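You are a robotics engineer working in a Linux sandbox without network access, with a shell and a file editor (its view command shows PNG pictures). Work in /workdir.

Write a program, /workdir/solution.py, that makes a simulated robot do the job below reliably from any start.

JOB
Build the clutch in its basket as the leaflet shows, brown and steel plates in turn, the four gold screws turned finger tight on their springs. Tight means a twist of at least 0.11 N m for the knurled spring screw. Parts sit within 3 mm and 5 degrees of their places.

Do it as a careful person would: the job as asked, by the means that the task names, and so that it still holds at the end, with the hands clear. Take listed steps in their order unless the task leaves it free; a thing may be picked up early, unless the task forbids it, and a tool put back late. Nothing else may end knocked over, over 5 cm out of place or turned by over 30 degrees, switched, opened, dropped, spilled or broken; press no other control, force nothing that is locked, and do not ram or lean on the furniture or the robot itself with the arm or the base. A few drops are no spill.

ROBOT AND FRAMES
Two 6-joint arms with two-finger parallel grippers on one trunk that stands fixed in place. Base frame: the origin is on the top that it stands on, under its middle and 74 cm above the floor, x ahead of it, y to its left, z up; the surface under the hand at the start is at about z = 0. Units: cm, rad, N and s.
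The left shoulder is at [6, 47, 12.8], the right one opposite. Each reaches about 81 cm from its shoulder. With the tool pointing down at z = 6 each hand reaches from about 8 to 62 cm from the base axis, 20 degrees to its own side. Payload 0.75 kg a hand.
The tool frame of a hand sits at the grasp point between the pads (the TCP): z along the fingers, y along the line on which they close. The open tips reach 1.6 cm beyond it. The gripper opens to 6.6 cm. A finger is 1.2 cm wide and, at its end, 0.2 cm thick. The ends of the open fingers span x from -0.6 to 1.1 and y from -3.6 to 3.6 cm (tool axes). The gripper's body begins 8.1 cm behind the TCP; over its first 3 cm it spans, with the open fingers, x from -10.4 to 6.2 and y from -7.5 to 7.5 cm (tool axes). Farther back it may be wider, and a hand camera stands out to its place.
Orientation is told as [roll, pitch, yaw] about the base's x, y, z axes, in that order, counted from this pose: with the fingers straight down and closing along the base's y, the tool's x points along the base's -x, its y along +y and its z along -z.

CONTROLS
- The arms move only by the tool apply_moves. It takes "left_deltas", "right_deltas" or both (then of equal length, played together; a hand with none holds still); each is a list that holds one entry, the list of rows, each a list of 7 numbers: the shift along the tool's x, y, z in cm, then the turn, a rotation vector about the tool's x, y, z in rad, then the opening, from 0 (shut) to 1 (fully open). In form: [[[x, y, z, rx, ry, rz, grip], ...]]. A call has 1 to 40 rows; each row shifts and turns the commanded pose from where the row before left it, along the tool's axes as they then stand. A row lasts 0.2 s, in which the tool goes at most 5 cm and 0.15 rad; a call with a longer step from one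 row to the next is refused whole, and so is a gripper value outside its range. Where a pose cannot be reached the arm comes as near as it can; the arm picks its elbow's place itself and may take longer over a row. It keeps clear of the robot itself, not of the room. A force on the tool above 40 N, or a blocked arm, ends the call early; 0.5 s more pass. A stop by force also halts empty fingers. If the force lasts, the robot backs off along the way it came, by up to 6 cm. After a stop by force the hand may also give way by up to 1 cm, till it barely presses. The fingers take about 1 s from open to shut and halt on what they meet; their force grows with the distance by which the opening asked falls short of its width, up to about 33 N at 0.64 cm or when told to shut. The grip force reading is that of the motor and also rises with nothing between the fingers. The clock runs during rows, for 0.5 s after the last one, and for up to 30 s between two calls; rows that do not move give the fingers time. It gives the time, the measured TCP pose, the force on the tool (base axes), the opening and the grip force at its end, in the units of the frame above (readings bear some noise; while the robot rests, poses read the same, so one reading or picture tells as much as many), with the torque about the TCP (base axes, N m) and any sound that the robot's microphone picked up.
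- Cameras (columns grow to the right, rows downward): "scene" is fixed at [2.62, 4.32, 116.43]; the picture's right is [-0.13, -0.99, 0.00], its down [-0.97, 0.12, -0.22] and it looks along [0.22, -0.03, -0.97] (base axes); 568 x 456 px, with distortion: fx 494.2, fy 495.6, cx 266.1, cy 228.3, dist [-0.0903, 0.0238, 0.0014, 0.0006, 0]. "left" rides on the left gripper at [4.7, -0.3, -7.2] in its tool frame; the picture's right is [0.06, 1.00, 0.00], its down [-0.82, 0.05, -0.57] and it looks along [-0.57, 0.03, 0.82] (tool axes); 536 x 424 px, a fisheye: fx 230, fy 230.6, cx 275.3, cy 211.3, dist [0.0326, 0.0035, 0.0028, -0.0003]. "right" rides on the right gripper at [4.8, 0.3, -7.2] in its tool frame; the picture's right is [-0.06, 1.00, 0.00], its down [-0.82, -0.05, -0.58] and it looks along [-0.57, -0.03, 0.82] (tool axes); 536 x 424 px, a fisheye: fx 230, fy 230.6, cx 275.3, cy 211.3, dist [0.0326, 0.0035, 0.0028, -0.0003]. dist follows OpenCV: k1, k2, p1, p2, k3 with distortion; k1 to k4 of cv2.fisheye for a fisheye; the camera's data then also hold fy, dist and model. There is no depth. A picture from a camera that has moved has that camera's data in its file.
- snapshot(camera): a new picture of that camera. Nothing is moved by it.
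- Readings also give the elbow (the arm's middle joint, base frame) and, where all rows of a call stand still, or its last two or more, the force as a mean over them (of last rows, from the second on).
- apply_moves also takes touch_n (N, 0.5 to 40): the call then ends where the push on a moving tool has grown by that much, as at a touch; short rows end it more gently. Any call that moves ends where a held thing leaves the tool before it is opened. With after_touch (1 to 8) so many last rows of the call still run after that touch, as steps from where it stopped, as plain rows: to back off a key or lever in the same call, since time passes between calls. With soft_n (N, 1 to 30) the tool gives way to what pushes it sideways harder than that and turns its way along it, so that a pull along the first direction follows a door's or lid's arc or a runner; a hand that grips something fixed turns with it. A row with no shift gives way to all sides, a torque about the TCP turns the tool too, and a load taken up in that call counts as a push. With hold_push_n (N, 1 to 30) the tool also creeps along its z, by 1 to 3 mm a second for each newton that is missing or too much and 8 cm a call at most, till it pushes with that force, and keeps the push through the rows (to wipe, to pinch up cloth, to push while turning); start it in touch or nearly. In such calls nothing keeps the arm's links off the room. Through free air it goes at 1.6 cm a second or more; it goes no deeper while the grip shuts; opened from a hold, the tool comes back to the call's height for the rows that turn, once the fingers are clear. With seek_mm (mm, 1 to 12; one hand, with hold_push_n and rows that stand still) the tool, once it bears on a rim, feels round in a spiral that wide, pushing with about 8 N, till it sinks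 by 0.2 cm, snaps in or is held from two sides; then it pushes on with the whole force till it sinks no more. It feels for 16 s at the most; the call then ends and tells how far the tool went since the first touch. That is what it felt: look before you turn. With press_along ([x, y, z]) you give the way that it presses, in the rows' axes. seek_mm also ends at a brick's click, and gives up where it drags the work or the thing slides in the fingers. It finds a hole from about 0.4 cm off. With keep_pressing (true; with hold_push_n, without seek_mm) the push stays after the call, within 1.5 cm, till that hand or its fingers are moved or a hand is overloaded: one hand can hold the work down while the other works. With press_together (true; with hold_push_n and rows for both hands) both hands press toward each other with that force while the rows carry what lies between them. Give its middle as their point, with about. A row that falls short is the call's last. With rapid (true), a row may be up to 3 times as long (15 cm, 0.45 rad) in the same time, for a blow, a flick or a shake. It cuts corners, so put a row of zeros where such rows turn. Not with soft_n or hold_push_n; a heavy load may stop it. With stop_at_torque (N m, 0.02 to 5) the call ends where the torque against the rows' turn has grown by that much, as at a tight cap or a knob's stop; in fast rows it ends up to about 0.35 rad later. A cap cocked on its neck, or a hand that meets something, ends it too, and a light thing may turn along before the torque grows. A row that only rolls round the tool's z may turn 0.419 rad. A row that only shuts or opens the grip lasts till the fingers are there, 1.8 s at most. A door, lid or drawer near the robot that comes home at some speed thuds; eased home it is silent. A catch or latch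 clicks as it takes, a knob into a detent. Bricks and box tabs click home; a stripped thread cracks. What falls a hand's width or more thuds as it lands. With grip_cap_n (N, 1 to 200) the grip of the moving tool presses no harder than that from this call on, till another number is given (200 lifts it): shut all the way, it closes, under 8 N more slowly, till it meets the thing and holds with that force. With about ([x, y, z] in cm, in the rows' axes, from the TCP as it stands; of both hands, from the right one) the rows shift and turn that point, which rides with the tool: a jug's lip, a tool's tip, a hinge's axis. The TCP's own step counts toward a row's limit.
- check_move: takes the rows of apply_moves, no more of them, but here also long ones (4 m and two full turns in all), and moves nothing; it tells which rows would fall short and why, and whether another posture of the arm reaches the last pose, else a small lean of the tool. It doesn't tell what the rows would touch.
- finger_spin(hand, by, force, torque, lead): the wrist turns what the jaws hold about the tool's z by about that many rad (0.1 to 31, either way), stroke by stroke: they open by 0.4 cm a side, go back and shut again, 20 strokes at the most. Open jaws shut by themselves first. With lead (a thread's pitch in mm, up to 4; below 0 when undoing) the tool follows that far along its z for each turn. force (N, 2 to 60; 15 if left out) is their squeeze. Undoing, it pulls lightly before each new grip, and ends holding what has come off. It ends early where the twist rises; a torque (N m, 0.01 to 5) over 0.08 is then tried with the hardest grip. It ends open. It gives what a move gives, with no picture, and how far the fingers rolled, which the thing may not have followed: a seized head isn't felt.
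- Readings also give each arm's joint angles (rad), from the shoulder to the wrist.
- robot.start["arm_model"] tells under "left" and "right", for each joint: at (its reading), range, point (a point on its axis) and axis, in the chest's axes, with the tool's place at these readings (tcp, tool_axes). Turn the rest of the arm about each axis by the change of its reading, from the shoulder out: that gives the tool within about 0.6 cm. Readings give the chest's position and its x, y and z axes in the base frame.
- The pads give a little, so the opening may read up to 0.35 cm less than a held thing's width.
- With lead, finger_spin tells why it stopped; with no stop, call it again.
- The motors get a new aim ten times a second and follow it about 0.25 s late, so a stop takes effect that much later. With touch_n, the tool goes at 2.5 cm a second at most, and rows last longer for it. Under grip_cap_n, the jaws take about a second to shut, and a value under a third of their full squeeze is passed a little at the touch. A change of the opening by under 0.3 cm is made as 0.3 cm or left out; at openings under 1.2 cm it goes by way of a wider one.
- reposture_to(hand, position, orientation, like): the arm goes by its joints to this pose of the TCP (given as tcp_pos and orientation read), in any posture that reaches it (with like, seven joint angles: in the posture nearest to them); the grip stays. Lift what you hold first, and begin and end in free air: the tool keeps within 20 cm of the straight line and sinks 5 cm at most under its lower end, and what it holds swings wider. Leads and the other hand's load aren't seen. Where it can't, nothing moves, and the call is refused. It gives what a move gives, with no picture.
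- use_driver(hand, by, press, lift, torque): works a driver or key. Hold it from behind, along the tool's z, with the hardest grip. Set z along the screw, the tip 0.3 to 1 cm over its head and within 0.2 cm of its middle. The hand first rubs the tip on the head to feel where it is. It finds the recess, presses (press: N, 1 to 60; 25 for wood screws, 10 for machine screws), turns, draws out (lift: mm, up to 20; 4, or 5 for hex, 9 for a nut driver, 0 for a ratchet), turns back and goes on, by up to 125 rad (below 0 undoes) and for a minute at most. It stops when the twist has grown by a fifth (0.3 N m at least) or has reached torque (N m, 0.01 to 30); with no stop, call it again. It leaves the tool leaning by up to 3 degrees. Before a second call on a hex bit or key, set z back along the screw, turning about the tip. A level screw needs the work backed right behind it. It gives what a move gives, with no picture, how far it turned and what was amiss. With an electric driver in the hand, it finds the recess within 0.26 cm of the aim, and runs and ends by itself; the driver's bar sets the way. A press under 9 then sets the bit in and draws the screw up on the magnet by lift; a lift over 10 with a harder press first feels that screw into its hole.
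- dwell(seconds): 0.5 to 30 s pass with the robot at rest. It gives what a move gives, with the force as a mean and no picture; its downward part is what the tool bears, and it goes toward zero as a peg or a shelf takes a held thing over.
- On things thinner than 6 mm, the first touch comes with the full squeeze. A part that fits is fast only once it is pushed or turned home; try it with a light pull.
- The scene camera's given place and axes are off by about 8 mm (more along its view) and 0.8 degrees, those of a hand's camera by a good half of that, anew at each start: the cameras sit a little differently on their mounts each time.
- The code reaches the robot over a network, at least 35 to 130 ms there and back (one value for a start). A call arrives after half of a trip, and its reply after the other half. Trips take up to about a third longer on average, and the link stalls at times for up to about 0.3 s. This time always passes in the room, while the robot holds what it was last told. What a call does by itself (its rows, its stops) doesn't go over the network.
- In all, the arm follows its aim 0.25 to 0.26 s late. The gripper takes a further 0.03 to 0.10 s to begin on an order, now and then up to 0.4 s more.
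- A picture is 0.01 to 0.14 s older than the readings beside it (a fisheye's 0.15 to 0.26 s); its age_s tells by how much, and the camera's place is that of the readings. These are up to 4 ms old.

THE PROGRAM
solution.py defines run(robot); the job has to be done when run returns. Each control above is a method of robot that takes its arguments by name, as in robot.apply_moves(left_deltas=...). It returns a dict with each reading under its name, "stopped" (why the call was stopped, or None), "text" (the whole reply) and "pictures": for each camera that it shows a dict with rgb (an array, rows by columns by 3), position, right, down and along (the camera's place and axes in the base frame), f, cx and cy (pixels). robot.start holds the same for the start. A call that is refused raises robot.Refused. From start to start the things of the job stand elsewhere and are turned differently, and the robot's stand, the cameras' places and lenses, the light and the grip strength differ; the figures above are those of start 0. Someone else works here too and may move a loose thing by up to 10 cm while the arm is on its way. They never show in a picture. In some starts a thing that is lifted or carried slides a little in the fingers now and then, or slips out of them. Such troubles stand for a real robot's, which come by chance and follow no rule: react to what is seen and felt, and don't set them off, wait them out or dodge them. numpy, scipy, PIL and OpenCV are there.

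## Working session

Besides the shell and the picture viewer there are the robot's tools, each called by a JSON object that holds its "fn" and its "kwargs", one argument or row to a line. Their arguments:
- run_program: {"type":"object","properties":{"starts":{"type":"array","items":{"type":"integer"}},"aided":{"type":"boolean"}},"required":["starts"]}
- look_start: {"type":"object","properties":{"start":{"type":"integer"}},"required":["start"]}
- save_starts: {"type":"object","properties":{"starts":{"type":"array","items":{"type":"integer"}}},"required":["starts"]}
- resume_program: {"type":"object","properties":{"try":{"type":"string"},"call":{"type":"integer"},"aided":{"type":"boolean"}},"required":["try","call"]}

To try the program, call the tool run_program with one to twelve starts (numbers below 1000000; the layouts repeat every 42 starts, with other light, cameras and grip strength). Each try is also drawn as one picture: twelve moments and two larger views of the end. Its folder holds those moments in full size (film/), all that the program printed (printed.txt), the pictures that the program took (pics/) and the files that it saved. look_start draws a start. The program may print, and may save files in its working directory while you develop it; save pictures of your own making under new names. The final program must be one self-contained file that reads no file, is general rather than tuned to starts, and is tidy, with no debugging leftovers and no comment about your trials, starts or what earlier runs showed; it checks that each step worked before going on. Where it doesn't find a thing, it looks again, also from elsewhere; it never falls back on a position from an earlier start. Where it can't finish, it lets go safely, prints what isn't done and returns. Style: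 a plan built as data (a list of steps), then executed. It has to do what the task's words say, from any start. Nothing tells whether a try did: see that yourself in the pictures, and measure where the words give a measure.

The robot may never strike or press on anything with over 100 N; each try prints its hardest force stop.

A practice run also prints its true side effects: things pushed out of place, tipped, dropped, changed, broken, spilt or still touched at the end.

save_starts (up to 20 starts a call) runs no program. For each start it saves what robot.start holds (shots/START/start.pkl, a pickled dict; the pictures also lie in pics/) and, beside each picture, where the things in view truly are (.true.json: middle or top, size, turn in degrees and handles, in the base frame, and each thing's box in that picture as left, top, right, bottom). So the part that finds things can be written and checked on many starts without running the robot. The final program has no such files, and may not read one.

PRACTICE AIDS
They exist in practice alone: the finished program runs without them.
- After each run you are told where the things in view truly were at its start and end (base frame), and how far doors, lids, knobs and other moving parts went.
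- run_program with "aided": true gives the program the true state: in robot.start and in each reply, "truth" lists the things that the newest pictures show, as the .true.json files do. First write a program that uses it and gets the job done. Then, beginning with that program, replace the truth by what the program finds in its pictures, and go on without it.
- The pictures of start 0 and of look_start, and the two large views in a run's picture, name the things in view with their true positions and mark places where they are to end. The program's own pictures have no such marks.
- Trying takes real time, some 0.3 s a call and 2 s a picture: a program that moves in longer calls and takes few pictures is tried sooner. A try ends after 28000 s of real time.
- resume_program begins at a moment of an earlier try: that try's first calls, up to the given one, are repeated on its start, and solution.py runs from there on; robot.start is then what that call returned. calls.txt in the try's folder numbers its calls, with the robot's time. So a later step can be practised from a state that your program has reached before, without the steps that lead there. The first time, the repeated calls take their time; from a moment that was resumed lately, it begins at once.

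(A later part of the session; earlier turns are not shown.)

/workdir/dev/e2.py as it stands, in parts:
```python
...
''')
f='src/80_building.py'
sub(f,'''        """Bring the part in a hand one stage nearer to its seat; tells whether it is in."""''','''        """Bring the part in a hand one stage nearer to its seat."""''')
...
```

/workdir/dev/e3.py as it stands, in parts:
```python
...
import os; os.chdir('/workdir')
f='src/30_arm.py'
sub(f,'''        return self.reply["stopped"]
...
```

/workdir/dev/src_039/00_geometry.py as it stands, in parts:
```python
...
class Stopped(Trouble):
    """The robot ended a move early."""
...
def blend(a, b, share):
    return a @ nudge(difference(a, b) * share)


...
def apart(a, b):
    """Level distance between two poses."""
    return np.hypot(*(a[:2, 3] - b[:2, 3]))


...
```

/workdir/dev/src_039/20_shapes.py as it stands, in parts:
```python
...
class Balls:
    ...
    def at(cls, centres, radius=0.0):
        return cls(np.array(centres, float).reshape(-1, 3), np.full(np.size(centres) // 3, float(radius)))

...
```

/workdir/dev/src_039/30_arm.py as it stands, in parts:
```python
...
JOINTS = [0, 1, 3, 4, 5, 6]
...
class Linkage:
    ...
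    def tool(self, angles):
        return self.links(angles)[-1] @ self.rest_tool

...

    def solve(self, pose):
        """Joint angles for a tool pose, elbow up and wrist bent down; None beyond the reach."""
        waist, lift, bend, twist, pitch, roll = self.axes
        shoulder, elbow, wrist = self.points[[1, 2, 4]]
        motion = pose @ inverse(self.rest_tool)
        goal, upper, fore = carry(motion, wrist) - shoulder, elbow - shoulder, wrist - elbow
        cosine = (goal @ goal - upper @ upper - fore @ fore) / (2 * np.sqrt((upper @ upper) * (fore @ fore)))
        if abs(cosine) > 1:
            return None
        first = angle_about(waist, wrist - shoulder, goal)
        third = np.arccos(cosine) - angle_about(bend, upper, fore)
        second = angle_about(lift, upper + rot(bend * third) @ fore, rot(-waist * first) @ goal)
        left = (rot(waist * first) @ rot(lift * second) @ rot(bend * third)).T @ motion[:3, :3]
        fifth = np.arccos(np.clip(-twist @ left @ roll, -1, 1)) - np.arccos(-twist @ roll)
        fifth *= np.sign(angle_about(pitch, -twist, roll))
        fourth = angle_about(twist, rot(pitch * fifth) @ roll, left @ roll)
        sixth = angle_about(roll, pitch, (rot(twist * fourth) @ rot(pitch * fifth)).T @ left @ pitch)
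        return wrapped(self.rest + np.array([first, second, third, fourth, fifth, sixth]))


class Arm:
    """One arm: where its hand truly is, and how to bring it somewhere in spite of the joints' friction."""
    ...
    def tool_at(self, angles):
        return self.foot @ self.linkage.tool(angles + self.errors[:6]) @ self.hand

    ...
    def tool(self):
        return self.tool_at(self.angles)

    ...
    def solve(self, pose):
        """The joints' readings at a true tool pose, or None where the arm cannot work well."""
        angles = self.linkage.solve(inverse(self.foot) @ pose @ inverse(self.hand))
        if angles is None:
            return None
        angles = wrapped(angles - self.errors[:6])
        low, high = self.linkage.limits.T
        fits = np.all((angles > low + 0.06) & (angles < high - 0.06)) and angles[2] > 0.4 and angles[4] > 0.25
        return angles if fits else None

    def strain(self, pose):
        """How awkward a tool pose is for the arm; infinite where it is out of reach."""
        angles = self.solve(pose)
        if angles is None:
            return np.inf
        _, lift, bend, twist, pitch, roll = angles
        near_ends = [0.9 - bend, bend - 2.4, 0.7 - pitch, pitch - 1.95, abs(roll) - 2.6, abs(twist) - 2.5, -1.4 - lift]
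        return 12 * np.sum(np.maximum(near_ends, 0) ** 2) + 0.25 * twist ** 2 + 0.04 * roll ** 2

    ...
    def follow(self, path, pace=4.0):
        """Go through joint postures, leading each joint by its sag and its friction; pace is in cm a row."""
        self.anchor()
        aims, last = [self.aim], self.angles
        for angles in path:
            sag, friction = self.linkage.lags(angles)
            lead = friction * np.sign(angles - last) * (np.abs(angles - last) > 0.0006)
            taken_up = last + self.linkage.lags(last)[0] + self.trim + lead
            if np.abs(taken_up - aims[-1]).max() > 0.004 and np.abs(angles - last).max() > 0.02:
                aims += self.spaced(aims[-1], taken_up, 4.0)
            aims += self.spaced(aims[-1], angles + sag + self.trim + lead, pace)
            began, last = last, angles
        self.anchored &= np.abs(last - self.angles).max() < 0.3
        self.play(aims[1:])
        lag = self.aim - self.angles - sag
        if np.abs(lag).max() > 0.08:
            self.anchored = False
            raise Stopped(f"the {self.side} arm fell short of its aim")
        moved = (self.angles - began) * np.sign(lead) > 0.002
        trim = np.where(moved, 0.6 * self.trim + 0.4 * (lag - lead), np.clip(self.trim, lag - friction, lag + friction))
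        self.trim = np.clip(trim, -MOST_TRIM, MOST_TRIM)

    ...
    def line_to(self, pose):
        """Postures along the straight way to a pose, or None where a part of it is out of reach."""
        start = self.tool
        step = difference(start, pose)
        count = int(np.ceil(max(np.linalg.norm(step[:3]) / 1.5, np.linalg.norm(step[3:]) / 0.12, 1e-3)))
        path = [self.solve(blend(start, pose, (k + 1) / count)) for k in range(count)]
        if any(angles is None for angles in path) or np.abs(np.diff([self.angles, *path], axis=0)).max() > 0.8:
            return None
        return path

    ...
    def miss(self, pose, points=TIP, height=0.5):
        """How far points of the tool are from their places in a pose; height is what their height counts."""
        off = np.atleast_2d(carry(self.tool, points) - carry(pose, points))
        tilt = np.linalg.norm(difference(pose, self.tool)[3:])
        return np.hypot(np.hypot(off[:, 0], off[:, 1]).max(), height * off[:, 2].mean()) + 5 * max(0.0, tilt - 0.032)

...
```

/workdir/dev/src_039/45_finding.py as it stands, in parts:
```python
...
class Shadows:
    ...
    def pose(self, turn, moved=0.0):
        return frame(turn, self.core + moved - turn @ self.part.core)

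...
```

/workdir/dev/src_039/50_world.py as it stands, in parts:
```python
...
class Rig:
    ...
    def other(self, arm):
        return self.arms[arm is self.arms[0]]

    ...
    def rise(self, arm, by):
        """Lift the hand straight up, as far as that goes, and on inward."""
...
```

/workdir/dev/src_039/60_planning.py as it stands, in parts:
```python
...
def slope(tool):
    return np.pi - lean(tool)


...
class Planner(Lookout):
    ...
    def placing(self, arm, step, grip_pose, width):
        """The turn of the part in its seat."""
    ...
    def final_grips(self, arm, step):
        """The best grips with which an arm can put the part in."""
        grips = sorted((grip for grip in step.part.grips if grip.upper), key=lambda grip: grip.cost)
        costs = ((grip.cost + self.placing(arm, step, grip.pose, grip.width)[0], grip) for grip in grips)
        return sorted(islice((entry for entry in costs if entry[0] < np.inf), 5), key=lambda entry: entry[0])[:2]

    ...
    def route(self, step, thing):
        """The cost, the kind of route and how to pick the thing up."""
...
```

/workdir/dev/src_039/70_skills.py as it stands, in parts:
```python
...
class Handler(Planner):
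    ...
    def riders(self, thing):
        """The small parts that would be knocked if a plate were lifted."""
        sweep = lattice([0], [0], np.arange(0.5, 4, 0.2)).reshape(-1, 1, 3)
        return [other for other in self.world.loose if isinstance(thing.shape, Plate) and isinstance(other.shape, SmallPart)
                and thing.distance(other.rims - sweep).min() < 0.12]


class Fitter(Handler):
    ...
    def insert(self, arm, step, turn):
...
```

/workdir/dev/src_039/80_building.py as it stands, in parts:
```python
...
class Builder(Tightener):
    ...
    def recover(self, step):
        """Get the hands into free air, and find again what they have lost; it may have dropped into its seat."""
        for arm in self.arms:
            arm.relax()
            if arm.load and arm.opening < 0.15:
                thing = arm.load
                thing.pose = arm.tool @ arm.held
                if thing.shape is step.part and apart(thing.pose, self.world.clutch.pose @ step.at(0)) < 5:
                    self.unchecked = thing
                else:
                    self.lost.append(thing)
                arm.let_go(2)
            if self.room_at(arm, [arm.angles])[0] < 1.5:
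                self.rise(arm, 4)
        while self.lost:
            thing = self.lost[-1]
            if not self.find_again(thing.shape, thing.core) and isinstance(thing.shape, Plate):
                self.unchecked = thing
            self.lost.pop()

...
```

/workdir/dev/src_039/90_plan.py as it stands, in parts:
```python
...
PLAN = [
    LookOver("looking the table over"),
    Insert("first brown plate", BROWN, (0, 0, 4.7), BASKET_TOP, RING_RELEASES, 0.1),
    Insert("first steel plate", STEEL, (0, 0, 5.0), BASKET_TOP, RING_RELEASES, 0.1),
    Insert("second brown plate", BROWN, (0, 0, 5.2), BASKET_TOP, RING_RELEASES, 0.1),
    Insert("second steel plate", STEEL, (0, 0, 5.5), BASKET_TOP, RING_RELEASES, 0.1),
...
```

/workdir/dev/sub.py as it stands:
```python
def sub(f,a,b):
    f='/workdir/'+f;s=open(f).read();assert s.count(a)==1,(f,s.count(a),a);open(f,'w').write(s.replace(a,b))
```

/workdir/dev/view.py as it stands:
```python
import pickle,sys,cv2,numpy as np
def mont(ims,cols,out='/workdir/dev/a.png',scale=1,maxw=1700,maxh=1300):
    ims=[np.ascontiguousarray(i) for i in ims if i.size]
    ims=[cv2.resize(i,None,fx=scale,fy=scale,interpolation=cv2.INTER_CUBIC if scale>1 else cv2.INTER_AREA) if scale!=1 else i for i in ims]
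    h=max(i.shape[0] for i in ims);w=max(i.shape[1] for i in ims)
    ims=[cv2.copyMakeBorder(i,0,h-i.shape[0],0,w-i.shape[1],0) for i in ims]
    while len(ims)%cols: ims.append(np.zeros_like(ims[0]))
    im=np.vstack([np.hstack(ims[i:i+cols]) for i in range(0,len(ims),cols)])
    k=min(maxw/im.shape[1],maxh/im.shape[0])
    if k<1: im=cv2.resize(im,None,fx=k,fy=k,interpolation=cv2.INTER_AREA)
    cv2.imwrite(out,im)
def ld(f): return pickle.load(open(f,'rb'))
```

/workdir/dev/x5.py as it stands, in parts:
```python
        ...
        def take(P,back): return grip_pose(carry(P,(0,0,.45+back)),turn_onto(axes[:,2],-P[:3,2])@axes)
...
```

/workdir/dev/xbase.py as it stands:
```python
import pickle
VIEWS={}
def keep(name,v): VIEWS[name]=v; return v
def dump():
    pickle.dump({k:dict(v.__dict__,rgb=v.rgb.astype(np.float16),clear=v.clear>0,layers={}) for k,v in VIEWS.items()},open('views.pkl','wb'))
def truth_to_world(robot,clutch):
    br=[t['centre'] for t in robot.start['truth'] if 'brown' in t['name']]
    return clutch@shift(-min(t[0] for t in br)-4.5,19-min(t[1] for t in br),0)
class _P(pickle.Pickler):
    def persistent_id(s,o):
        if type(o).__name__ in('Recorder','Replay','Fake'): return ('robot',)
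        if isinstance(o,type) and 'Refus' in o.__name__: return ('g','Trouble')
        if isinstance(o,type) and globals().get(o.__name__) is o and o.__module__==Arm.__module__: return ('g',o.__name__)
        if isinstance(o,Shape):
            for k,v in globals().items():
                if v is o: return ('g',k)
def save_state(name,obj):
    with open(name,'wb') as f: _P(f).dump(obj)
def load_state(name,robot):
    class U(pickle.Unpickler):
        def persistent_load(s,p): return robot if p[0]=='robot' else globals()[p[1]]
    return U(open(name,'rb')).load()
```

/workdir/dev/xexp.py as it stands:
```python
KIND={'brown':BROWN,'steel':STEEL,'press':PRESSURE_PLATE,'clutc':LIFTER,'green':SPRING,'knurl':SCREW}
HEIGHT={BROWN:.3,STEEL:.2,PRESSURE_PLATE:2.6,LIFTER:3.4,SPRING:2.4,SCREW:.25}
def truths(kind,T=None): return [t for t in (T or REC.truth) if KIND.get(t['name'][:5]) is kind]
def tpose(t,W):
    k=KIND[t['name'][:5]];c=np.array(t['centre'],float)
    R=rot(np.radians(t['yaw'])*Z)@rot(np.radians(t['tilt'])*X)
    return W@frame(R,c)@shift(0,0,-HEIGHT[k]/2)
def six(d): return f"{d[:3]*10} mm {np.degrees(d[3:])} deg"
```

```bash
cd /workdir/dev; cat > t31.py <<'E'
from lib import *
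st,log=ld('/workdir/runs/027_start19/rec.pkl')
for i in range(203,213):
    n,k,r=log[i]
    if isinstance(r,str): print(i,n,r);continue
    rows=k.get('left_deltas',[[]])[0]
    print(i,n,len(rows),np.round(np.sum(np.array(rows)[:,:6],0),3) if rows else k,np.array(r.get('left_joint angles',[0]*7))[JOINTS],r.get('left_tcp_pos'),r.get('stopped'))
print(log[208][2]['text'][:900])
E
python t31.py; ls ../runs/033_start18 ../runs/032_start22; cat ../runs/033_start18/printed.txt ../runs/032_start22/printed.txt
```

```text
203 snapshot 0 {'camera': 'left'} [0 0 0 0 0 0] None None
204 apply_moves 3 [ 0.194  0.081 -0.636 -0.007  0.001  0.001] [ 1.154  0.859  0.684 -0.155  1.506 -1.976] [32.48, -5.15, 9.11] None
205 apply_moves 1 [0. 0. 0. 0. 0. 0.] [ 1.154  0.86   0.679 -0.155  1.511 -1.976] [32.5, -5.17, 9.11] None
206 apply_moves 2 [0. 0. 0. 0. 0. 0.] [ 1.154  0.862  0.677 -0.155  1.511 -1.976] [32.5, -5.18, 9.12] None
207 apply_moves 9 [ 0.911  0.321 -4.101  0.006  0.001  0.002] [ 1.154  0.963  0.335 -0.161  1.747 -2.014] [32.7, -5.44, 13.47] None
208 apply_moves 4 [ 0.139 -0.429 -2.673 -0.013 -0.004 -0.007] [ 1.154  0.981  0.26  -0.155  1.815 -2.021] [32.31, -5.08, 14.58] None
209 apply_moves 0 {'right_deltas': [[[0.153015847884987, -0.05921721998414853, -0.052948419018566284, 0.00018738902548024643, 0.00015663143380158557, 0.005995675770869048, 1.0], [0.0, 0.0, 0.0, 0.0, 0.0, 0.0, 1.0], [0.0, 0.0, 0.0, 0.0, 0.0, 0.0, 1.0]]]} [ 1.154  0.967  0.284 -0.155  1.801 -2.019] [32.34, -5.06, 14.68] None
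210 reposture_to 0 {'hand': 'left', 'position': [32.34768223699952, -5.118439647581596, 16.283286296210086], 'orientation': [0.0493131130604858, 0.18562660781277396, -3.1218878714494123], 'like': [1.1549987499053032, 0.9606489827062146, 0.0, 0.24270664880191362, -0.15714374591642047, 1.816664293149211, -2.019857303720351]} [ 1.154  0.962  0.3   -0.155  1.789 -2.019] [32.36, -5.11, 14.5] None
211 apply_moves 4 [-0.113  0.019  0.714  0.01  -0.005  0.001] [ 1.154  0.972  0.284 -0.154  1.801 -2.018] [32.34, -5.07, 14.45] None
212 apply_moves 1 [0. 0. 0. 0. 0. 0.] [ 1.154  0.993  0.223 -0.155  1.841 -2.021] [32.25, -4.92, 14.91] None
t: 387.2
left_tcp_pos: [32.31, -5.08, 14.58]
left_orientation: [0.017, 0.171, -3.128]
left_force: [3.0, -7.6, -2.1]
left_mean force: [1.37, -2.42, -3.31]
left_torque: [0.15, -0.03, 0.03]
left_grip_width: 2.58
left_gripper_force: 0.1
left_joint angles: [1.154, 0.981, 0.0, 0.26, -0.155, 1.815, -2.021]
left_elbow: [17.4, 21.2, 24.48]
right_tcp_pos: [26.44, -49.15, 24.42]
right_orientation: [-0.014, -0.028, -0.113]
right_force: [-0.6, 0.2, 0.2]
right_mean force: [-0.07, 0.11, 0.05]
right_torque: [0.0, 0.02, -0.02]
right_grip_width: 6.57
right_gripper_force: 0.0
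right_joint angles: [-0.091, -0.524, 0.0, 2.007, -0.016, 1.632, 0.021]
right_elbow: [-3.8, -46.1, 41.81]
left joints allow a turn about the tool's z of: [1.047, -5.061]
chest position: [0.01, 0.01, 12.8]
chest axes: [[1.0, 0.0, 0.0], [0.0, 1.0, 0.0], [0.0, 0.0, 1.0]]
../runs/032_start22:
calls.txt
film
film.png
pics
printed.txt
solution.py

../runs/033_start18:
calls.txt
film
film.png
log.txt
meta.pkl
pics
printed.txt
rec.pkl
solution.py
state11_119.pkl
state15_354.pkl
screw 3: the screw has swung in the fingers
screw 3: the left arm fell short of its aim
screw 3: the left arm fell short of its aim
calls 619 pics 71 cpu 40
screw 3: the fingers missed the screw
screw 3: the screw is not where it was
screw 3: the fingers missed the screw
screw 3: the right arm fell short of its aim
screw 3: the right arm fell short of its aim
```

```bash
cd /workdir; cat > dev/e.py <<'E'
import sys;sys.path.insert(0,'/workdir/dev')
from sub import sub
sub('src/30_arm.py','''    def solve(self, pose):
        """The joints' readings at a true tool pose, or None where the arm cannot work well."""''','''    def solve(self, pose, least_bend=0.47):
        """The joints' readings at a true tool pose, or None where the arm cannot work well; stretched out, it follows badly."""''')
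sub('src/30_arm.py','angles[2] > 0.4 and','angles[2] > least_bend and')
sub('src/30_arm.py','near_ends = [0.9 - bend, bend - 2.4,','near_ends = [0.9 - bend, 5 * (0.7 - bend), bend - 2.4,')
sub('src/30_arm.py','''            self.anchored = False
            raise Stopped(f"the {self.side} arm fell short of its aim")
''','''            self.anchored = False
            if self.miss(self.tool_at(path[-1])) > 1.5:
                raise Stopped(f"the {self.side} arm fell short of its aim")
''')
sub('src/30_arm.py','''self.solve(blend(start, pose, (k + 1) / count)) for k''','''self.solve(blend(start, pose, (k + 1) / count), min(0.35, self.angles[2] - 0.1)) for k''')
sub('src/80_building.py','''                self.rise(arm, 4)
''','''                with suppress(Trouble):
                    self.rise(arm, 4)
''')
E
python dev/e.py; cd dev; cat > t32.py <<'E'
from lib import *
import os
OLD=len(sys.argv)>1 and sys.argv[1]=='old'
if OLD:
    def strain(self, pose):
        angles = self.solve(pose,0.4)
        if angles is None: return np.inf
        _, lift, bend, twist, pitch, roll = angles
        return 12 * np.sum(np.maximum([0.9 - bend, bend - 2.4, 0.7 - pitch, pitch - 1.95, abs(roll) - 2.6, abs(twist) - 2.5, -1.4 - lift], 0) ** 2) + 0.25 * twist ** 2 + 0.04 * roll ** 2
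    Arm.strain=strain;Arm.solve.__defaults__=(0.4,)
for name in sys.argv[2:]:
  for f in sorted(glob.glob('/workdir/runs/%s/state*'%name)):
    k=int(f.split('state')[1][:2])+(int(name[:3])<38);st=PLAN[k]
    if not isinstance(st,Insert): continue
    B=load_state(f,None);B.setbacks=0;B.world.forbidden=B.world.forbidden[:1]
    T=[t for t in B.world.loose if t.shape is st.part]
    if not T: continue
    th=min(T,key=lambda t:apart(t.pose,B.world.clutch.pose)+30*len(B.riders(t)));t0=time.time();c,kind,take=B.route(st,th)
    s=''
    if take:
        s='%s pick bend %.2f slope %.2f'%(take.arm.side,take.arm.solve(th.pose@take.pose)[2],slope(th.pose@take.pose))
        arm,g=take.arm,take.grip
        if kind.__name__=='hand_to_hand': arm=B.other(arm);g=B.final_grips(arm,st)[0][1]
        if kind.__name__!='by_the_table':
            pc,turn=B.placing(arm,st,g.pose,g.width);tool=lambda z:B.world.clutch.pose@st.at(z)@turn@g.pose
            s+=' | place %.1f bend %.2f over %.2f slope %.2f'%(pc,arm.solve(tool(st.entry))[2],arm.solve(tool(st.over))[2],slope(tool(0)))
    print(name[9:],st.name[:14],round(c,1),kind and kind.__name__,s,'%.0fs'%(time.time()-t0))
E
python t32.py old 036_start733 > /tmp/o1 & python t32.py new 036_start733 > /tmp/o2; wait; cat /tmp/o1; echo; cat /tmp/o2
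```

```text
733 first brown pl 1.0 direct right pick bend 0.94 slope 0.01 | place 0.9 bend 1.31 over 1.21 slope 0.00 1s
733 first steel pl 5.7 direct right pick bend 2.25 slope 0.01 | place 1.7 bend 1.32 over 1.22 slope 0.00 4s
733 second brown p 3.2 direct left pick bend 1.45 slope 0.15 | place 2.8 bend 0.68 over 0.44 slope 0.15 2s
733 second steel p 1.7 direct right pick bend 2.29 slope 0.00 | place 1.7 bend 1.32 over 1.23 slope 0.00 3s
733 third brown pl 3.2 direct left pick bend 1.95 slope 0.15 | place 2.8 bend 0.74 over 0.54 slope 0.15 2s
733 lifter 0.7 direct right pick bend 1.95 slope 0.12 | place 0.7 bend 1.59 over 1.47 slope 0.12 1s
733 pressure plate 2.9 direct left pick bend 1.70 slope 0.45 | place 1.7 bend 0.84 over 0.76 slope 0.45 1s
733 spring 1 0.6 direct right pick bend 1.00 slope 0.30 | place 0.2 bend 1.61 over 1.56 slope 0.30 0s
733 spring 2 0.2 direct right pick bend 0.85 slope 0.12 | place 0.1 bend 1.48 over 1.43 slope 0.12 0s
733 spring 3 0.1 direct right pick bend 1.12 slope 0.12 | place 0.0 bend 1.67 over 1.62 slope 0.12 0s
733 spring 4 0.2 direct right pick bend 2.20 slope 0.12 | place 0.1 bend 1.51 over 1.47 slope 0.12 0s
733 screw 1 12.1 hand_to_hand right pick bend 1.49 slope 0.26 | place 0.4 bend 0.99 over 0.93 slope 0.45 4s
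733 screw 2 0.1 direct right pick bend 1.40 slope 0.00 | place 0.0 bend 1.38 over 1.33 slope 0.00 0s
733 screw 3 0.1 direct right pick bend 1.40 slope 0.00 | place 0.0 bend 1.54 over 1.49 slope 0.00 0s
733 screw 4 10.7 hand_to_hand left pick bend 1.08 slope 0.28 | place 0.0 bend 1.43 over 1.38 slope 0.00 2s

733 first brown pl 1.0 direct right pick bend 0.94 slope 0.01 | place 0.9 bend 1.31 over 1.21 slope 0.00 1s
733 first steel pl 5.7 direct right pick bend 2.25 slope 0.01 | place 1.7 bend 1.32 over 1.22 slope 0.00 4s
733 second brown p 3.3 direct left pick bend 1.09 slope 0.30 | place 2.5 bend 0.89 over 0.75 slope 0.30 2s
733 second steel p 1.7 direct right pick bend 2.29 slope 0.00 | place 1.7 bend 1.32 over 1.23 slope 0.00 3s
733 third brown pl 3.2 direct left pick bend 1.87 slope 0.30 | place 2.4 bend 0.89 over 0.75 slope 0.30 2s
733 lifter 0.7 direct right pick bend 1.95 slope 0.12 | place 0.7 bend 1.59 over 1.47 slope 0.12 1s
733 pressure plate 2.9 direct left pick bend 1.70 slope 0.45 | place 1.7 bend 0.84 over 0.76 slope 0.45 1s
733 spring 1 0.6 direct right pick bend 1.00 slope 0.30 | place 0.2 bend 1.61 over 1.56 slope 0.30 0s
733 spring 2 0.2 direct right pick bend 0.85 slope 0.12 | place 0.1 bend 1.48 over 1.43 slope 0.12 0s
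733 spring 3 0.1 direct right pick bend 1.12 slope 0.12 | place 0.0 bend 1.67 over 1.62 slope 0.12 0s
733 spring 4 0.2 direct right pick bend 2.20 slope 0.12 | place 0.1 bend 1.51 over 1.47 slope 0.12 0s
733 screw 1 12.1 hand_to_hand right pick bend 1.49 slope 0.26 | place 0.4 bend 0.99 over 0.93 slope 0.45 4s
733 screw 2 0.1 direct right pick bend 1.40 slope 0.00 | place 0.0 bend 1.38 over 1.33 slope 0.00 0s
733 screw 3 0.1 direct right pick bend 1.40 slope 0.00 | place 0.0 bend 1.54 over 1.49 slope 0.00 0s
733 screw 4 10.7 hand_to_hand left pick bend 1.08 slope 0.28 | place 0.0 bend 1.43 over 1.38 slope 0.00 2s
```

```bash
cd /workdir; ls; ls dev | head -100; wc -l src/*.py; diff -r src dev/src_039
```

```text
dev
pics
runs
shots
solution.py
src
start0
a.png
a1.png
a2.png
b.png
ba0.py
base.py
build.py
calib1.pkl
calib1.py
calib2.pkl
calib2.py
calib3.py
cam.py
cams0.pkl
colours.pkl
colours.py
dims.py
dims2.py
dims3.py
e.py
e1.py
e2.py
e3.py
e4.py
fing.py
fing2.py
fing3.py
fing4.py
fric.py
g2.pkl
geo.py
geo2.py
kin.py
lagres.pkl
lib.py
mem.log
mem.sh
mkstate.py
mont.py
pm.py
rec.py
solution_032.py
solution_039.py
src_027
src_030
src_031
src_033
src_039
src_old
steps.pkl
steps.py
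sub.py
t.py
t10.py
t11.py
t12.py
t13.py
t14.py
t15.py
t16.py
t17.py
t18.py
t19.py
t2.py
t20.py
t21.py
t22.py
t23.py
t24.py
t25.py
t26.py
t27.py
t28.py
t29.py
t3.py
t30.py
t31.py
t32.py
t4.py
t5.py
t6.py
t7.py
t8.py
t9.py
tplan.py
truth.py
truth.txt
view.py
x1.py
x12.py
x2.py
x3.py
x4.py
x5.py
x6.py
x7.py
x8.py
xbase.py
xdrop.py
xexp.py
   124 src/00_geometry.py
   173 src/10_camera.py
    69 src/15_colours.py
   176 src/20_shapes.py
    73 src/21_hand.py
   173 src/22_parts.py
    91 src/25_clutch.py
   307 src/30_arm.py
    73 src/40_calibration.py
   230 src/45_finding.py
    76 src/46_fallen.py
   131 src/50_world.py
   201 src/55_lookout.py
   212 src/60_planning.py
   272 src/70_skills.py
   117 src/80_building.py
    29 src/90_plan.py
  2527 total
diff -r src/30_arm.py dev/src_039/30_arm.py
128,129c128,129
<     def solve(self, pose, least_bend=0.47):
<         """The joints' readings at a true tool pose, or None where the arm cannot work well; stretched out, it follows badly."""
---
>     def solve(self, pose):
>         """The joints' readings at a true tool pose, or None where the arm cannot work well."""
135c135
<         fits = np.all((angles > low + 0.06) & (angles < high - 0.06)) and angles[2] > least_bend and angles[4] > 0.25
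---
>         fits = np.all((angles > low + 0.06) & (angles < high - 0.06)) and angles[2] > 0.4 and angles[4] > 0.25
144c144
<         near_ends = [0.9 - bend, 5 * (0.7 - bend), bend - 2.4, 0.7 - pitch, pitch - 1.95, abs(roll) - 2.6, abs(twist) - 2.5, -1.4 - lift]
---
>         near_ends = [0.9 - bend, bend - 2.4, 0.7 - pitch, pitch - 1.95, abs(roll) - 2.6, abs(twist) - 2.5, -1.4 - lift]
204,205c204
<             if self.miss(self.tool_at(path[-1])) > 1.5:
<                 raise Stopped(f"the {self.side} arm fell short of its aim")
---
>             raise Stopped(f"the {self.side} arm fell short of its aim")
227c226
<         path = [self.solve(blend(start, pose, (k + 1) / count), min(0.35, self.angles[2] - 0.1)) for k in range(count)]
---
>         path = [self.solve(blend(start, pose, (k + 1) / count)) for k in range(count)]
diff -r src/80_building.py dev/src_039/80_building.py
86,87c86
<                 with suppress(Trouble):
<                     self.rise(arm, 4)
---
>                 self.rise(arm, 4)
```

```bash
cd /workdir; cat src/30_arm.py src/40_calibration.py
```

```text
# ---------------------------------------------------------------- the arms

JOINTS = [0, 1, 3, 4, 5, 6]
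LEVERS = np.array([50, 50, 45, 20, 22, 11])
SMOOTH_JOINTS, WRIST_JOINTS = [1, 3, 4, 5], [3, 4]
SAG = np.array([0, 0.0115, 0.0135, 0.031, 0.007, 0])
FRICTION, LOADED_FRICTION = np.array([0.0046, 0.001, 0.001, 0.0023, 0.0027, 0.0043]), np.array([0, 0.0074, 0.0068, 0, 0, 0])
MOST_TRIM = 0.009


def angle_about(axis, a, b):
    return np.arctan2(axis @ cross(a, b), a @ b - (a @ axis) * (b @ axis))


class Linkage:
    """An arm's ideal geometry: waist, shoulder, elbow and a ball wrist."""

    def __init__(self, model, chest):
        self.rest = np.array(model["at"])[JOINTS]
        self.limits = np.array(model["range"])[JOINTS]
        self.points = carry(chest, np.array(model["point"])[JOINTS])
        self.axes = unit(np.array(model["axis"])[JOINTS]) @ chest[:3, :3].T
        self.rest_tool = chest @ frame(squared_up(np.array(model["tool_axes"], float).T), model["tcp"])
        self.roll_sense = np.sign(self.axes[5] @ self.rest_tool[:3, 2])

    def links(self, angles):
        moved = [np.eye(4)]
        for point, axis, angle in zip(self.points, self.axes, angles - self.rest):
            turn = rot(axis * angle)
            moved.append(moved[-1] @ frame(turn, point - turn @ point))
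        return moved[1:]

    def tool(self, angles):
        return self.links(angles)[-1] @ self.rest_tool

    def forearm(self, angles):
        return carry(self.links(angles)[2], np.linspace(self.points[2], self.points[4], 6))

    def lags(self, angles):
        """By how much each joint trails its aim: from the weight beyond it, and from its friction."""
        links = self.links(angles)
        places = np.array([carry(link, point) for link, point in zip(links, self.points)])
        axes = np.array([link[:3, :3] @ axis for link, axis in zip(links, self.axes)])
        masses = (places[2], 0.3 * (np.arange(6) < 2)), (places[4], 0.5 * (np.arange(6) < 3)), ((links[-1] @ self.rest_tool)[:3, 3], 0.4)
        moments = sum(mass * np.cross(axes, place - places)[:, 2] for place, mass in masses) / 30
        return SAG * moments, FRICTION + LOADED_FRICTION * np.abs(moments)

    def solve(self, pose):
        """Joint angles for a tool pose, elbow up and wrist bent down; None beyond the reach."""
        waist, lift, bend, twist, pitch, roll = self.axes
        shoulder, elbow, wrist = self.points[[1, 2, 4]]
        motion = pose @ inverse(self.rest_tool)
        goal, upper, fore = carry(motion, wrist) - shoulder, elbow - shoulder, wrist - elbow
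        cosine = (goal @ goal - upper @ upper - fore @ fore) / (2 * np.sqrt((upper @ upper) * (fore @ fore)))
        if abs(cosine) > 1:
            return None
        first = angle_about(waist, wrist - shoulder, goal)
        third = np.arccos(cosine) - angle_about(bend, upper, fore)
        second = angle_about(lift, upper + rot(bend * third) @ fore, rot(-waist * first) @ goal)
        left = (rot(waist * first) @ rot(lift * second) @ rot(bend * third)).T @ motion[:3, :3]
        fifth = np.arccos(np.clip(-twist @ left @ roll, -1, 1)) - np.arccos(-twist @ roll)
        fifth *= np.sign(angle_about(pitch, -twist, roll))
        fourth = angle_about(twist, rot(pitch * fifth) @ roll, left @ roll)
        sixth = angle_about(roll, pitch, (rot(twist * fourth) @ rot(pitch * fifth)).T @ left @ pitch)
        return wrapped(self.rest + np.array([first, second, third, fourth, fifth, sixth]))


class Arm:
    """One arm: where its hand truly is, and how to bring it somewhere in spite of the joints' friction."""
    ERROR_SIZES = np.r_[0.03, 0.012, 0.012, 0.06, 0.05, 0.06, 2.0, 2.0, 0.3, 0.008, 0.008, 0.008, 0.06, 0.06, 0.08, 0.004, 0.004, 0.004]

    def __init__(self, robot, side):
        self.robot, self.side = robot, side
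        start = robot.start
        chest = frame(squared_up(np.array(start["chest axes"], float).T), start["chest position"])
        self.linkage = Linkage(start["arm_model"][side], chest)
        self.set_errors(np.zeros(18))
        self.note(start)
        self.aim, self.trim, self.anchored = self.angles, np.zeros(6), False
        self.grip = 1.0
        self.white = np.ones(3)
        self.load = self.held = self.grasped = None
        self.attempts = 0
        self.mount = camera_mount(start["pictures"][side], self.linkage.tool(self.angles), self.opening)

    def set_errors(self, errors):
        """Offsets of the joints' readings, of the arm's foot and of the fingers."""
        self.errors = errors
        foot = frame(at=self.linkage.points[0])
        self.foot = foot @ nudge(errors[6:12]) @ inverse(foot)
        self.hand = nudge(errors[12:])

    def reading(self, name):
        return np.array(self.reply[f"{self.side}_{name}"], float)

    def note(self, reply):
        """Take in a reply; the tool's pose tells the joint angles more finely than their own readings."""
        self.reply = reply
        coarse = self.reading("joint angles")[JOINTS]
        fine = self.linkage.solve(frame(Rotation.from_euler("xyz", self.reading("orientation")).as_matrix() @ DOWN, self.reading("tcp_pos")))
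        self.angles = fine if fine is not None and np.abs(fine - coarse).max() < 0.03 else coarse
        self.opening = float(self.reading("grip_width"))

    def tool_at(self, angles):
        return self.foot @ self.linkage.tool(angles + self.errors[:6]) @ self.hand

    @property
    def tool(self):
        return self.tool_at(self.angles)

    @property
    def shoulder(self):
        return carry(self.foot, self.linkage.points[1])

    def bearing(self, point):
        return np.arctan2(*(point[:2] - self.shoulder[:2])[::-1])

    def range_to(self, point):
        return np.hypot(*(point[:2] - self.shoulder[:2]))

    def hull(self, angles):
        """Forearm, hand and load as balls."""
        hand = fingers(max(self.opening, self.grip * FULL_OPENING), ROUGH_FINGER) + HAND_BODY
        if self.load:
            hand += self.load.shape.hull.moved(self.held)
        return hand.moved(self.tool_at(angles)) + Balls.at(self.linkage.forearm(angles), 4.5).moved(self.foot)

    def solve(self, pose, least_bend=0.47):
        """The joints' readings at a true tool pose, or None where the arm cannot work well; stretched out, it follows badly."""
        angles = self.linkage.solve(inverse(self.foot) @ pose @ inverse(self.hand))
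        if angles is None:
            return None
        angles = wrapped(angles - self.errors[:6])
        low, high = self.linkage.limits.T
        fits = np.all((angles > low + 0.06) & (angles < high - 0.06)) and angles[2] > least_bend and angles[4] > 0.25
        return angles if fits else None

    def strain(self, pose):
        """How awkward a tool pose is for the arm; infinite where it is out of reach."""
        angles = self.solve(pose)
        if angles is None:
            return np.inf
        _, lift, bend, twist, pitch, roll = angles
        near_ends = [0.9 - bend, 5 * (0.7 - bend), bend - 2.4, 0.7 - pitch, pitch - 1.95, abs(roll) - 2.6, abs(twist) - 2.5, -1.4 - lift]
        return 12 * np.sum(np.maximum(near_ends, 0) ** 2) + 0.25 * twist ** 2 + 0.04 * roll ** 2

    def look(self):
        view = View(self.robot.snapshot(camera=self.side)["pictures"][self.side], self.tool @ self.mount, self.white)
        view.angles = self.angles
        mask_hand(view, self.tool, self.opening)
        return view

    def look_pose(self, target, azimuth, slant, distance, aside=0.0):
        """The tool pose that has a point in the free part of the picture."""
        axes = hand_axes(azimuth, slant)
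        return frame(axes, target - axes @ (self.mount[:3, 3] + distance * unit(np.array([-0.12, aside, 1]))))

    def send(self, rows, **options):
        self.note(self.robot.apply_moves(**{self.side + "_deltas": [[[*map(float, row), self.grip] for row in rows]]}, **options))
        self.anchored &= not self.reply["stopped"]
        return self.reply["stopped"]

    def anchor(self):
        """Name the commanded pose outright after a stop or a long way; rows only add to it, and their errors add up."""
        if self.anchored:
            return
        self.aim, self.trim = self.angles + self.linkage.lags(self.angles)[0], np.zeros(6)
        pose = self.linkage.tool(self.aim)
        orientation = Rotation.from_matrix(pose[:3, :3] @ DOWN).as_euler("xyz")
        try:
            self.note(self.robot.reposture_to(hand=self.side, position=pose[:3, 3].tolist(), orientation=orientation.tolist(),
                                              like=np.insert(self.aim, 2, 0).tolist()))
            self.anchored = not self.reply["stopped"]
        except self.robot.Refused:
            pass

    def play(self, aims, pause=2, **options):
        """Command a series of joint angles, one row each."""
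        poses = [self.linkage.tool(angles) for angles in (self.aim, *aims)]
        rows = [difference(a, b) for a, b in zip(poses, poses[1:])] + [np.zeros(6)] * pause
        for first in range(0, len(rows), 40):
            stopped = self.send(rows[first:first + 40], **options)
            if stopped:
                raise Stopped(f"the {self.side} arm was stopped: {stopped}")
        self.aim = aims[-1]

    def follow(self, path, pace=4.0):
        """Go through joint postures, leading each joint by its sag and its friction; pace is in cm a row."""
        self.anchor()
        aims, last = [self.aim], self.angles
        for angles in path:
            sag, friction = self.linkage.lags(angles)
            lead = friction * np.sign(angles - last) * (np.abs(angles - last) > 0.0006)
            taken_up = last + self.linkage.lags(last)[0] + self.trim + lead
            if np.abs(taken_up - aims[-1]).max() > 0.004 and np.abs(angles - last).max() > 0.02:
                aims += self.spaced(aims[-1], taken_up, 4.0)
            aims += self.spaced(aims[-1], angles + sag + self.trim + lead, pace)
            began, last = last, angles
        self.anchored &= np.abs(last - self.angles).max() < 0.3
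        self.play(aims[1:])
        lag = self.aim - self.angles - sag
        if np.abs(lag).max() > 0.08:
            self.anchored = False
            if self.miss(self.tool_at(path[-1])) > 1.5:
                raise Stopped(f"the {self.side} arm fell short of its aim")
        moved = (self.angles - began) * np.sign(lead) > 0.002
        trim = np.where(moved, 0.6 * self.trim + 0.4 * (lag - lead), np.clip(self.trim, lag - friction, lag + friction))
        self.trim = np.clip(trim, -MOST_TRIM, MOST_TRIM)

    def relax(self):
        """Aim at where the arm is, so that it pushes on nothing."""
        self.trim = np.zeros(6)
        self.follow([self.angles])

    def spaced(self, a, b, pace):
        rough = [self.linkage.tool(a + (b - a) * share) for share in np.linspace(0, 1, 7)]
        steps = np.array([difference(p, q) for p, q in zip(rough, rough[1:])])
        longest = max(np.linalg.norm(steps[:, :3], axis=1).max() / pace, np.linalg.norm(steps[:, 3:], axis=1).max() / min(0.13, 0.06 * pace))
        count = max(1, int(np.ceil(6 * longest)))
        return [a + (b - a) * (k + 1) / count for k in range(count)]

    def line_to(self, pose):
        """Postures along the straight way to a pose, or None where a part of it is out of reach."""
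        start = self.tool
        step = difference(start, pose)
        count = int(np.ceil(max(np.linalg.norm(step[:3]) / 1.5, np.linalg.norm(step[3:]) / 0.12, 1e-3)))
        path = [self.solve(blend(start, pose, (k + 1) / count), min(0.35, self.angles[2] - 0.1)) for k in range(count)]
        if any(angles is None for angles in path) or np.abs(np.diff([self.angles, *path], axis=0)).max() > 0.8:
            return None
        return path

    @staticmethod
    def adjusted(angles, joints, misses):
        """A posture in which some joints are turned so that misses(angles) become least."""
        angles = angles.copy()
        for _ in range(3):
            miss = misses(angles)
            slopes = np.stack([(misses(angles + step) - miss) / 1e-5 for step in 1e-5 * np.eye(6)[joints]], 1)
            angles[joints] -= np.linalg.solve(slopes.T @ slopes + np.eye(len(joints)), slopes.T @ miss)
        return angles

    def creep_to(self, pose, point):
        """A short way by shoulder and wrist alone, which is truer; None where it would tilt the tool too much."""
        axis = self.held[:3, 2] if self.load and self.load.shape.folds else Z

        def misses(angles):
            tool = self.tool_at(angles)
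            return np.r_[carry(tool, point) - carry(pose, point), 5 * difference(pose, tool)[3:] @ axis]

        angles = self.adjusted(self.angles, SMOOTH_JOINTS, misses)
        tilt = np.linalg.norm(difference(pose, self.tool_at(angles))[3:])
        return [angles] if tilt < 0.028 and np.linalg.norm(misses(angles)) < 0.02 else None

    def miss(self, pose, points=TIP, height=0.5):
        """How far points of the tool are from their places in a pose; height is what their height counts."""
        off = np.atleast_2d(carry(self.tool, points) - carry(pose, points))
        tilt = np.linalg.norm(difference(pose, self.tool)[3:])
        return np.hypot(np.hypot(off[:, 0], off[:, 1]).max(), height * off[:, 2].mean()) + 5 * max(0.0, tilt - 0.032)

    def move(self, pose, within=0.3, tries=3, pace=2.0, points=TIP, height=0.5):
        """Go straight to a pose and correct until the readings show it; tells whether they do."""
        for attempt in range(tries):
            if self.miss(pose, points, height) <= within:
                return True
            path = (self.miss(pose, points, 1) < 1.2 and self.creep_to(pose, np.atleast_2d(points).mean(0))) or self.line_to(pose)
            if path is None:
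                raise Trouble(f"the {self.side} arm cannot reach a pose")
            self.follow(path, pace if attempt == 0 else 0.5)
        return self.miss(pose, points, height) <= within

    def press(self, force, **options):
        """Feel downward until the hand pushes with a force, then ease off."""
        self.send([np.zeros(6)] * 4, hold_push_n=force, press_along=(-self.tool[2, :3]).tolist(), **options)
        self.anchored = False
        self.anchor()

    def wind(self, by, place, **options):
        """Roll the hand by its wrist alone, the finger tips about a place; gives the torque that remains against it."""
        self.anchor()
        axis = self.linkage.tool(self.angles)[:3, 2]
        rolled = self.angles + np.outer(np.linspace(0, by, 2 + int(abs(by) / 0.41))[1:], self.linkage.roll_sense * np.eye(6)[5])
        postures = [self.adjusted(start, WRIST_JOINTS, lambda angles: (carry(self.tool_at(angles), TIP) - place)[:2]) for start in rolled]
        try:
            self.play([angles + self.linkage.lags(angles)[0] + self.trim for angles in postures], pause=0, rapid=True, **options)
        except Stopped:
            if not self.resisted:
                raise
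        return -np.sign(by) * self.reading("torque") @ axis

    @property
    def resisted(self):
        return "torque grew" in (self.reply["stopped"] or "")

    def set_opening(self, width, **options):
        self.grip = float(np.clip(width / FULL_OPENING, 0, 1))
        self.send([np.zeros(6)], **options)

    def shut(self, squeeze):
        self.set_opening(0, grip_cap_n=squeeze)
        self.send([np.zeros(6)] * 2)

    def let_go(self, by):
        with suppress(Stopped):
            self.relax()
        self.set_opening(self.opening + by)
        self.load = self.held = self.grasped = None
        self.send([np.zeros(6)] * 2)
# ---------------------------------------------------------------- calibration on the clutch

def fit_clutch_roughly(view, guess):
    wide = [3, 3, 2, 0.08, 0.08, 0.15]
    on_base = fit_edges([view], outline_of(CLUTCH, groups=slice(1)), guess, wide, (36, 24, 14, 8, 4, 3)).pose
    fits = [fit_edges([view], outline_of(CLUTCH), pose, wide, (6, 4, 3, 2, 1.5)) for pose in (guess, on_base)]
    return max(fits, key=lambda fit: fit.support)


def find_clutch(view):
    """Try the model on every patch of blue."""
    blue = (blueness(view.rgb) > 0.12) & (view.clear > 0) & (view.rgb.max(2) > 30)
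    patches, count = ndimage.label(ndimage.binary_closing(ndimage.binary_opening(blue), iterations=4))
    fits = []
    for patch in np.argsort(-np.bincount(patches.ravel(), minlength=count + 1)[1:])[:4] + 1:
        places = view.at_height(np.argwhere(patches == patch)[:, ::-1], BASE_TOP)[:, :2]
        middle, _, degrees = cv2.minAreaRect(places.astype(np.float32))
        for turn in (0.0, wrapped(np.radians(degrees), np.pi / 2)):
            fits.append(fit_clutch_roughly(view, shift(*middle, 0) @ yawed(turn)))
    return [fit for fit in fits if fit.support > 0.6 and fit.count > 200 and lean(fit.pose) < 0.25]


def white_balance(views, clutch):
    """The gains that make the clutch's bare metal grey."""
    points = carry(clutch.pose, CLUTCH.bare_metal)
    colours = np.vstack([view.sample(view.rgb, view.project(points[in_sight(view, points, [clutch])])) for view in views])
    colours = colours[(colours.max(1) < 240) & (colours.min(1) > 40)]
    return np.median(colours[:, 1:2] / colours, 0)


@dataclass
class Sighting:
    """The clutch as one picture shows it, in the tool frame."""
    angles: np.ndarray
    pose: np.ndarray
    weight: np.ndarray

    @classmethod
    def of(cls, view, fit):
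        covariance = 4 * fit.covariance + np.diag(np.square([0.03] * 3 + [0.0015] * 3))
        return cls(view.angles, inverse(view.tool) @ fit.pose, np.linalg.inv(np.linalg.cholesky(covariance)))


def calibrate(arm, sightings, clutch, clutch_known):
    """Fit the arm's errors, and the clutch's place unless it is known, to the sightings."""
    sizes = arm.ERROR_SIZES if clutch_known else np.r_[arm.ERROR_SIZES[:6], 0.3, 0.3, arm.ERROR_SIZES[8:]]

    def placed(values):
        return clutch if clutch_known else shift(*values[18:20], 0) @ yawed(values[20])

    def misses(values):
        arm.set_errors(values[:18].copy())
        seen = [s.weight @ difference(s.pose, inverse(arm.tool_at(s.angles)) @ placed(values)) for s in sightings]
        return np.concatenate([*seen, values[:18] / sizes])

    first = arm.errors if clutch_known else np.r_[arm.errors, clutch[:2, 3], heading(clutch)]
    best = least_squares(misses, first, loss="soft_l1", f_scale=3.0, x_scale="jac", max_nfev=12).x
    return placed(best), np.sqrt(np.mean(misses(best)[:-18] ** 2))


def varied(postures, count):
    """The first posture and others that differ most from each other, in a handy order."""
    if not postures:
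        return []
    scaled = np.array(postures) * [3, 2, 1.5, 1.5, 1.5, 0.6]
    chosen = [0]
    while len(chosen) < min(count, len(postures)):
        chosen.append(int(np.linalg.norm(scaled[:, None] - scaled[chosen], axis=2).min(1).argmax()))
    ordered = [chosen.pop(0)]
    while chosen:
        ordered.append(min(chosen, key=lambda k: np.abs(postures[k] - postures[ordered[-1]]).max()))
        chosen.remove(ordered[-1])
    return [postures[k] for k in ordered]
```

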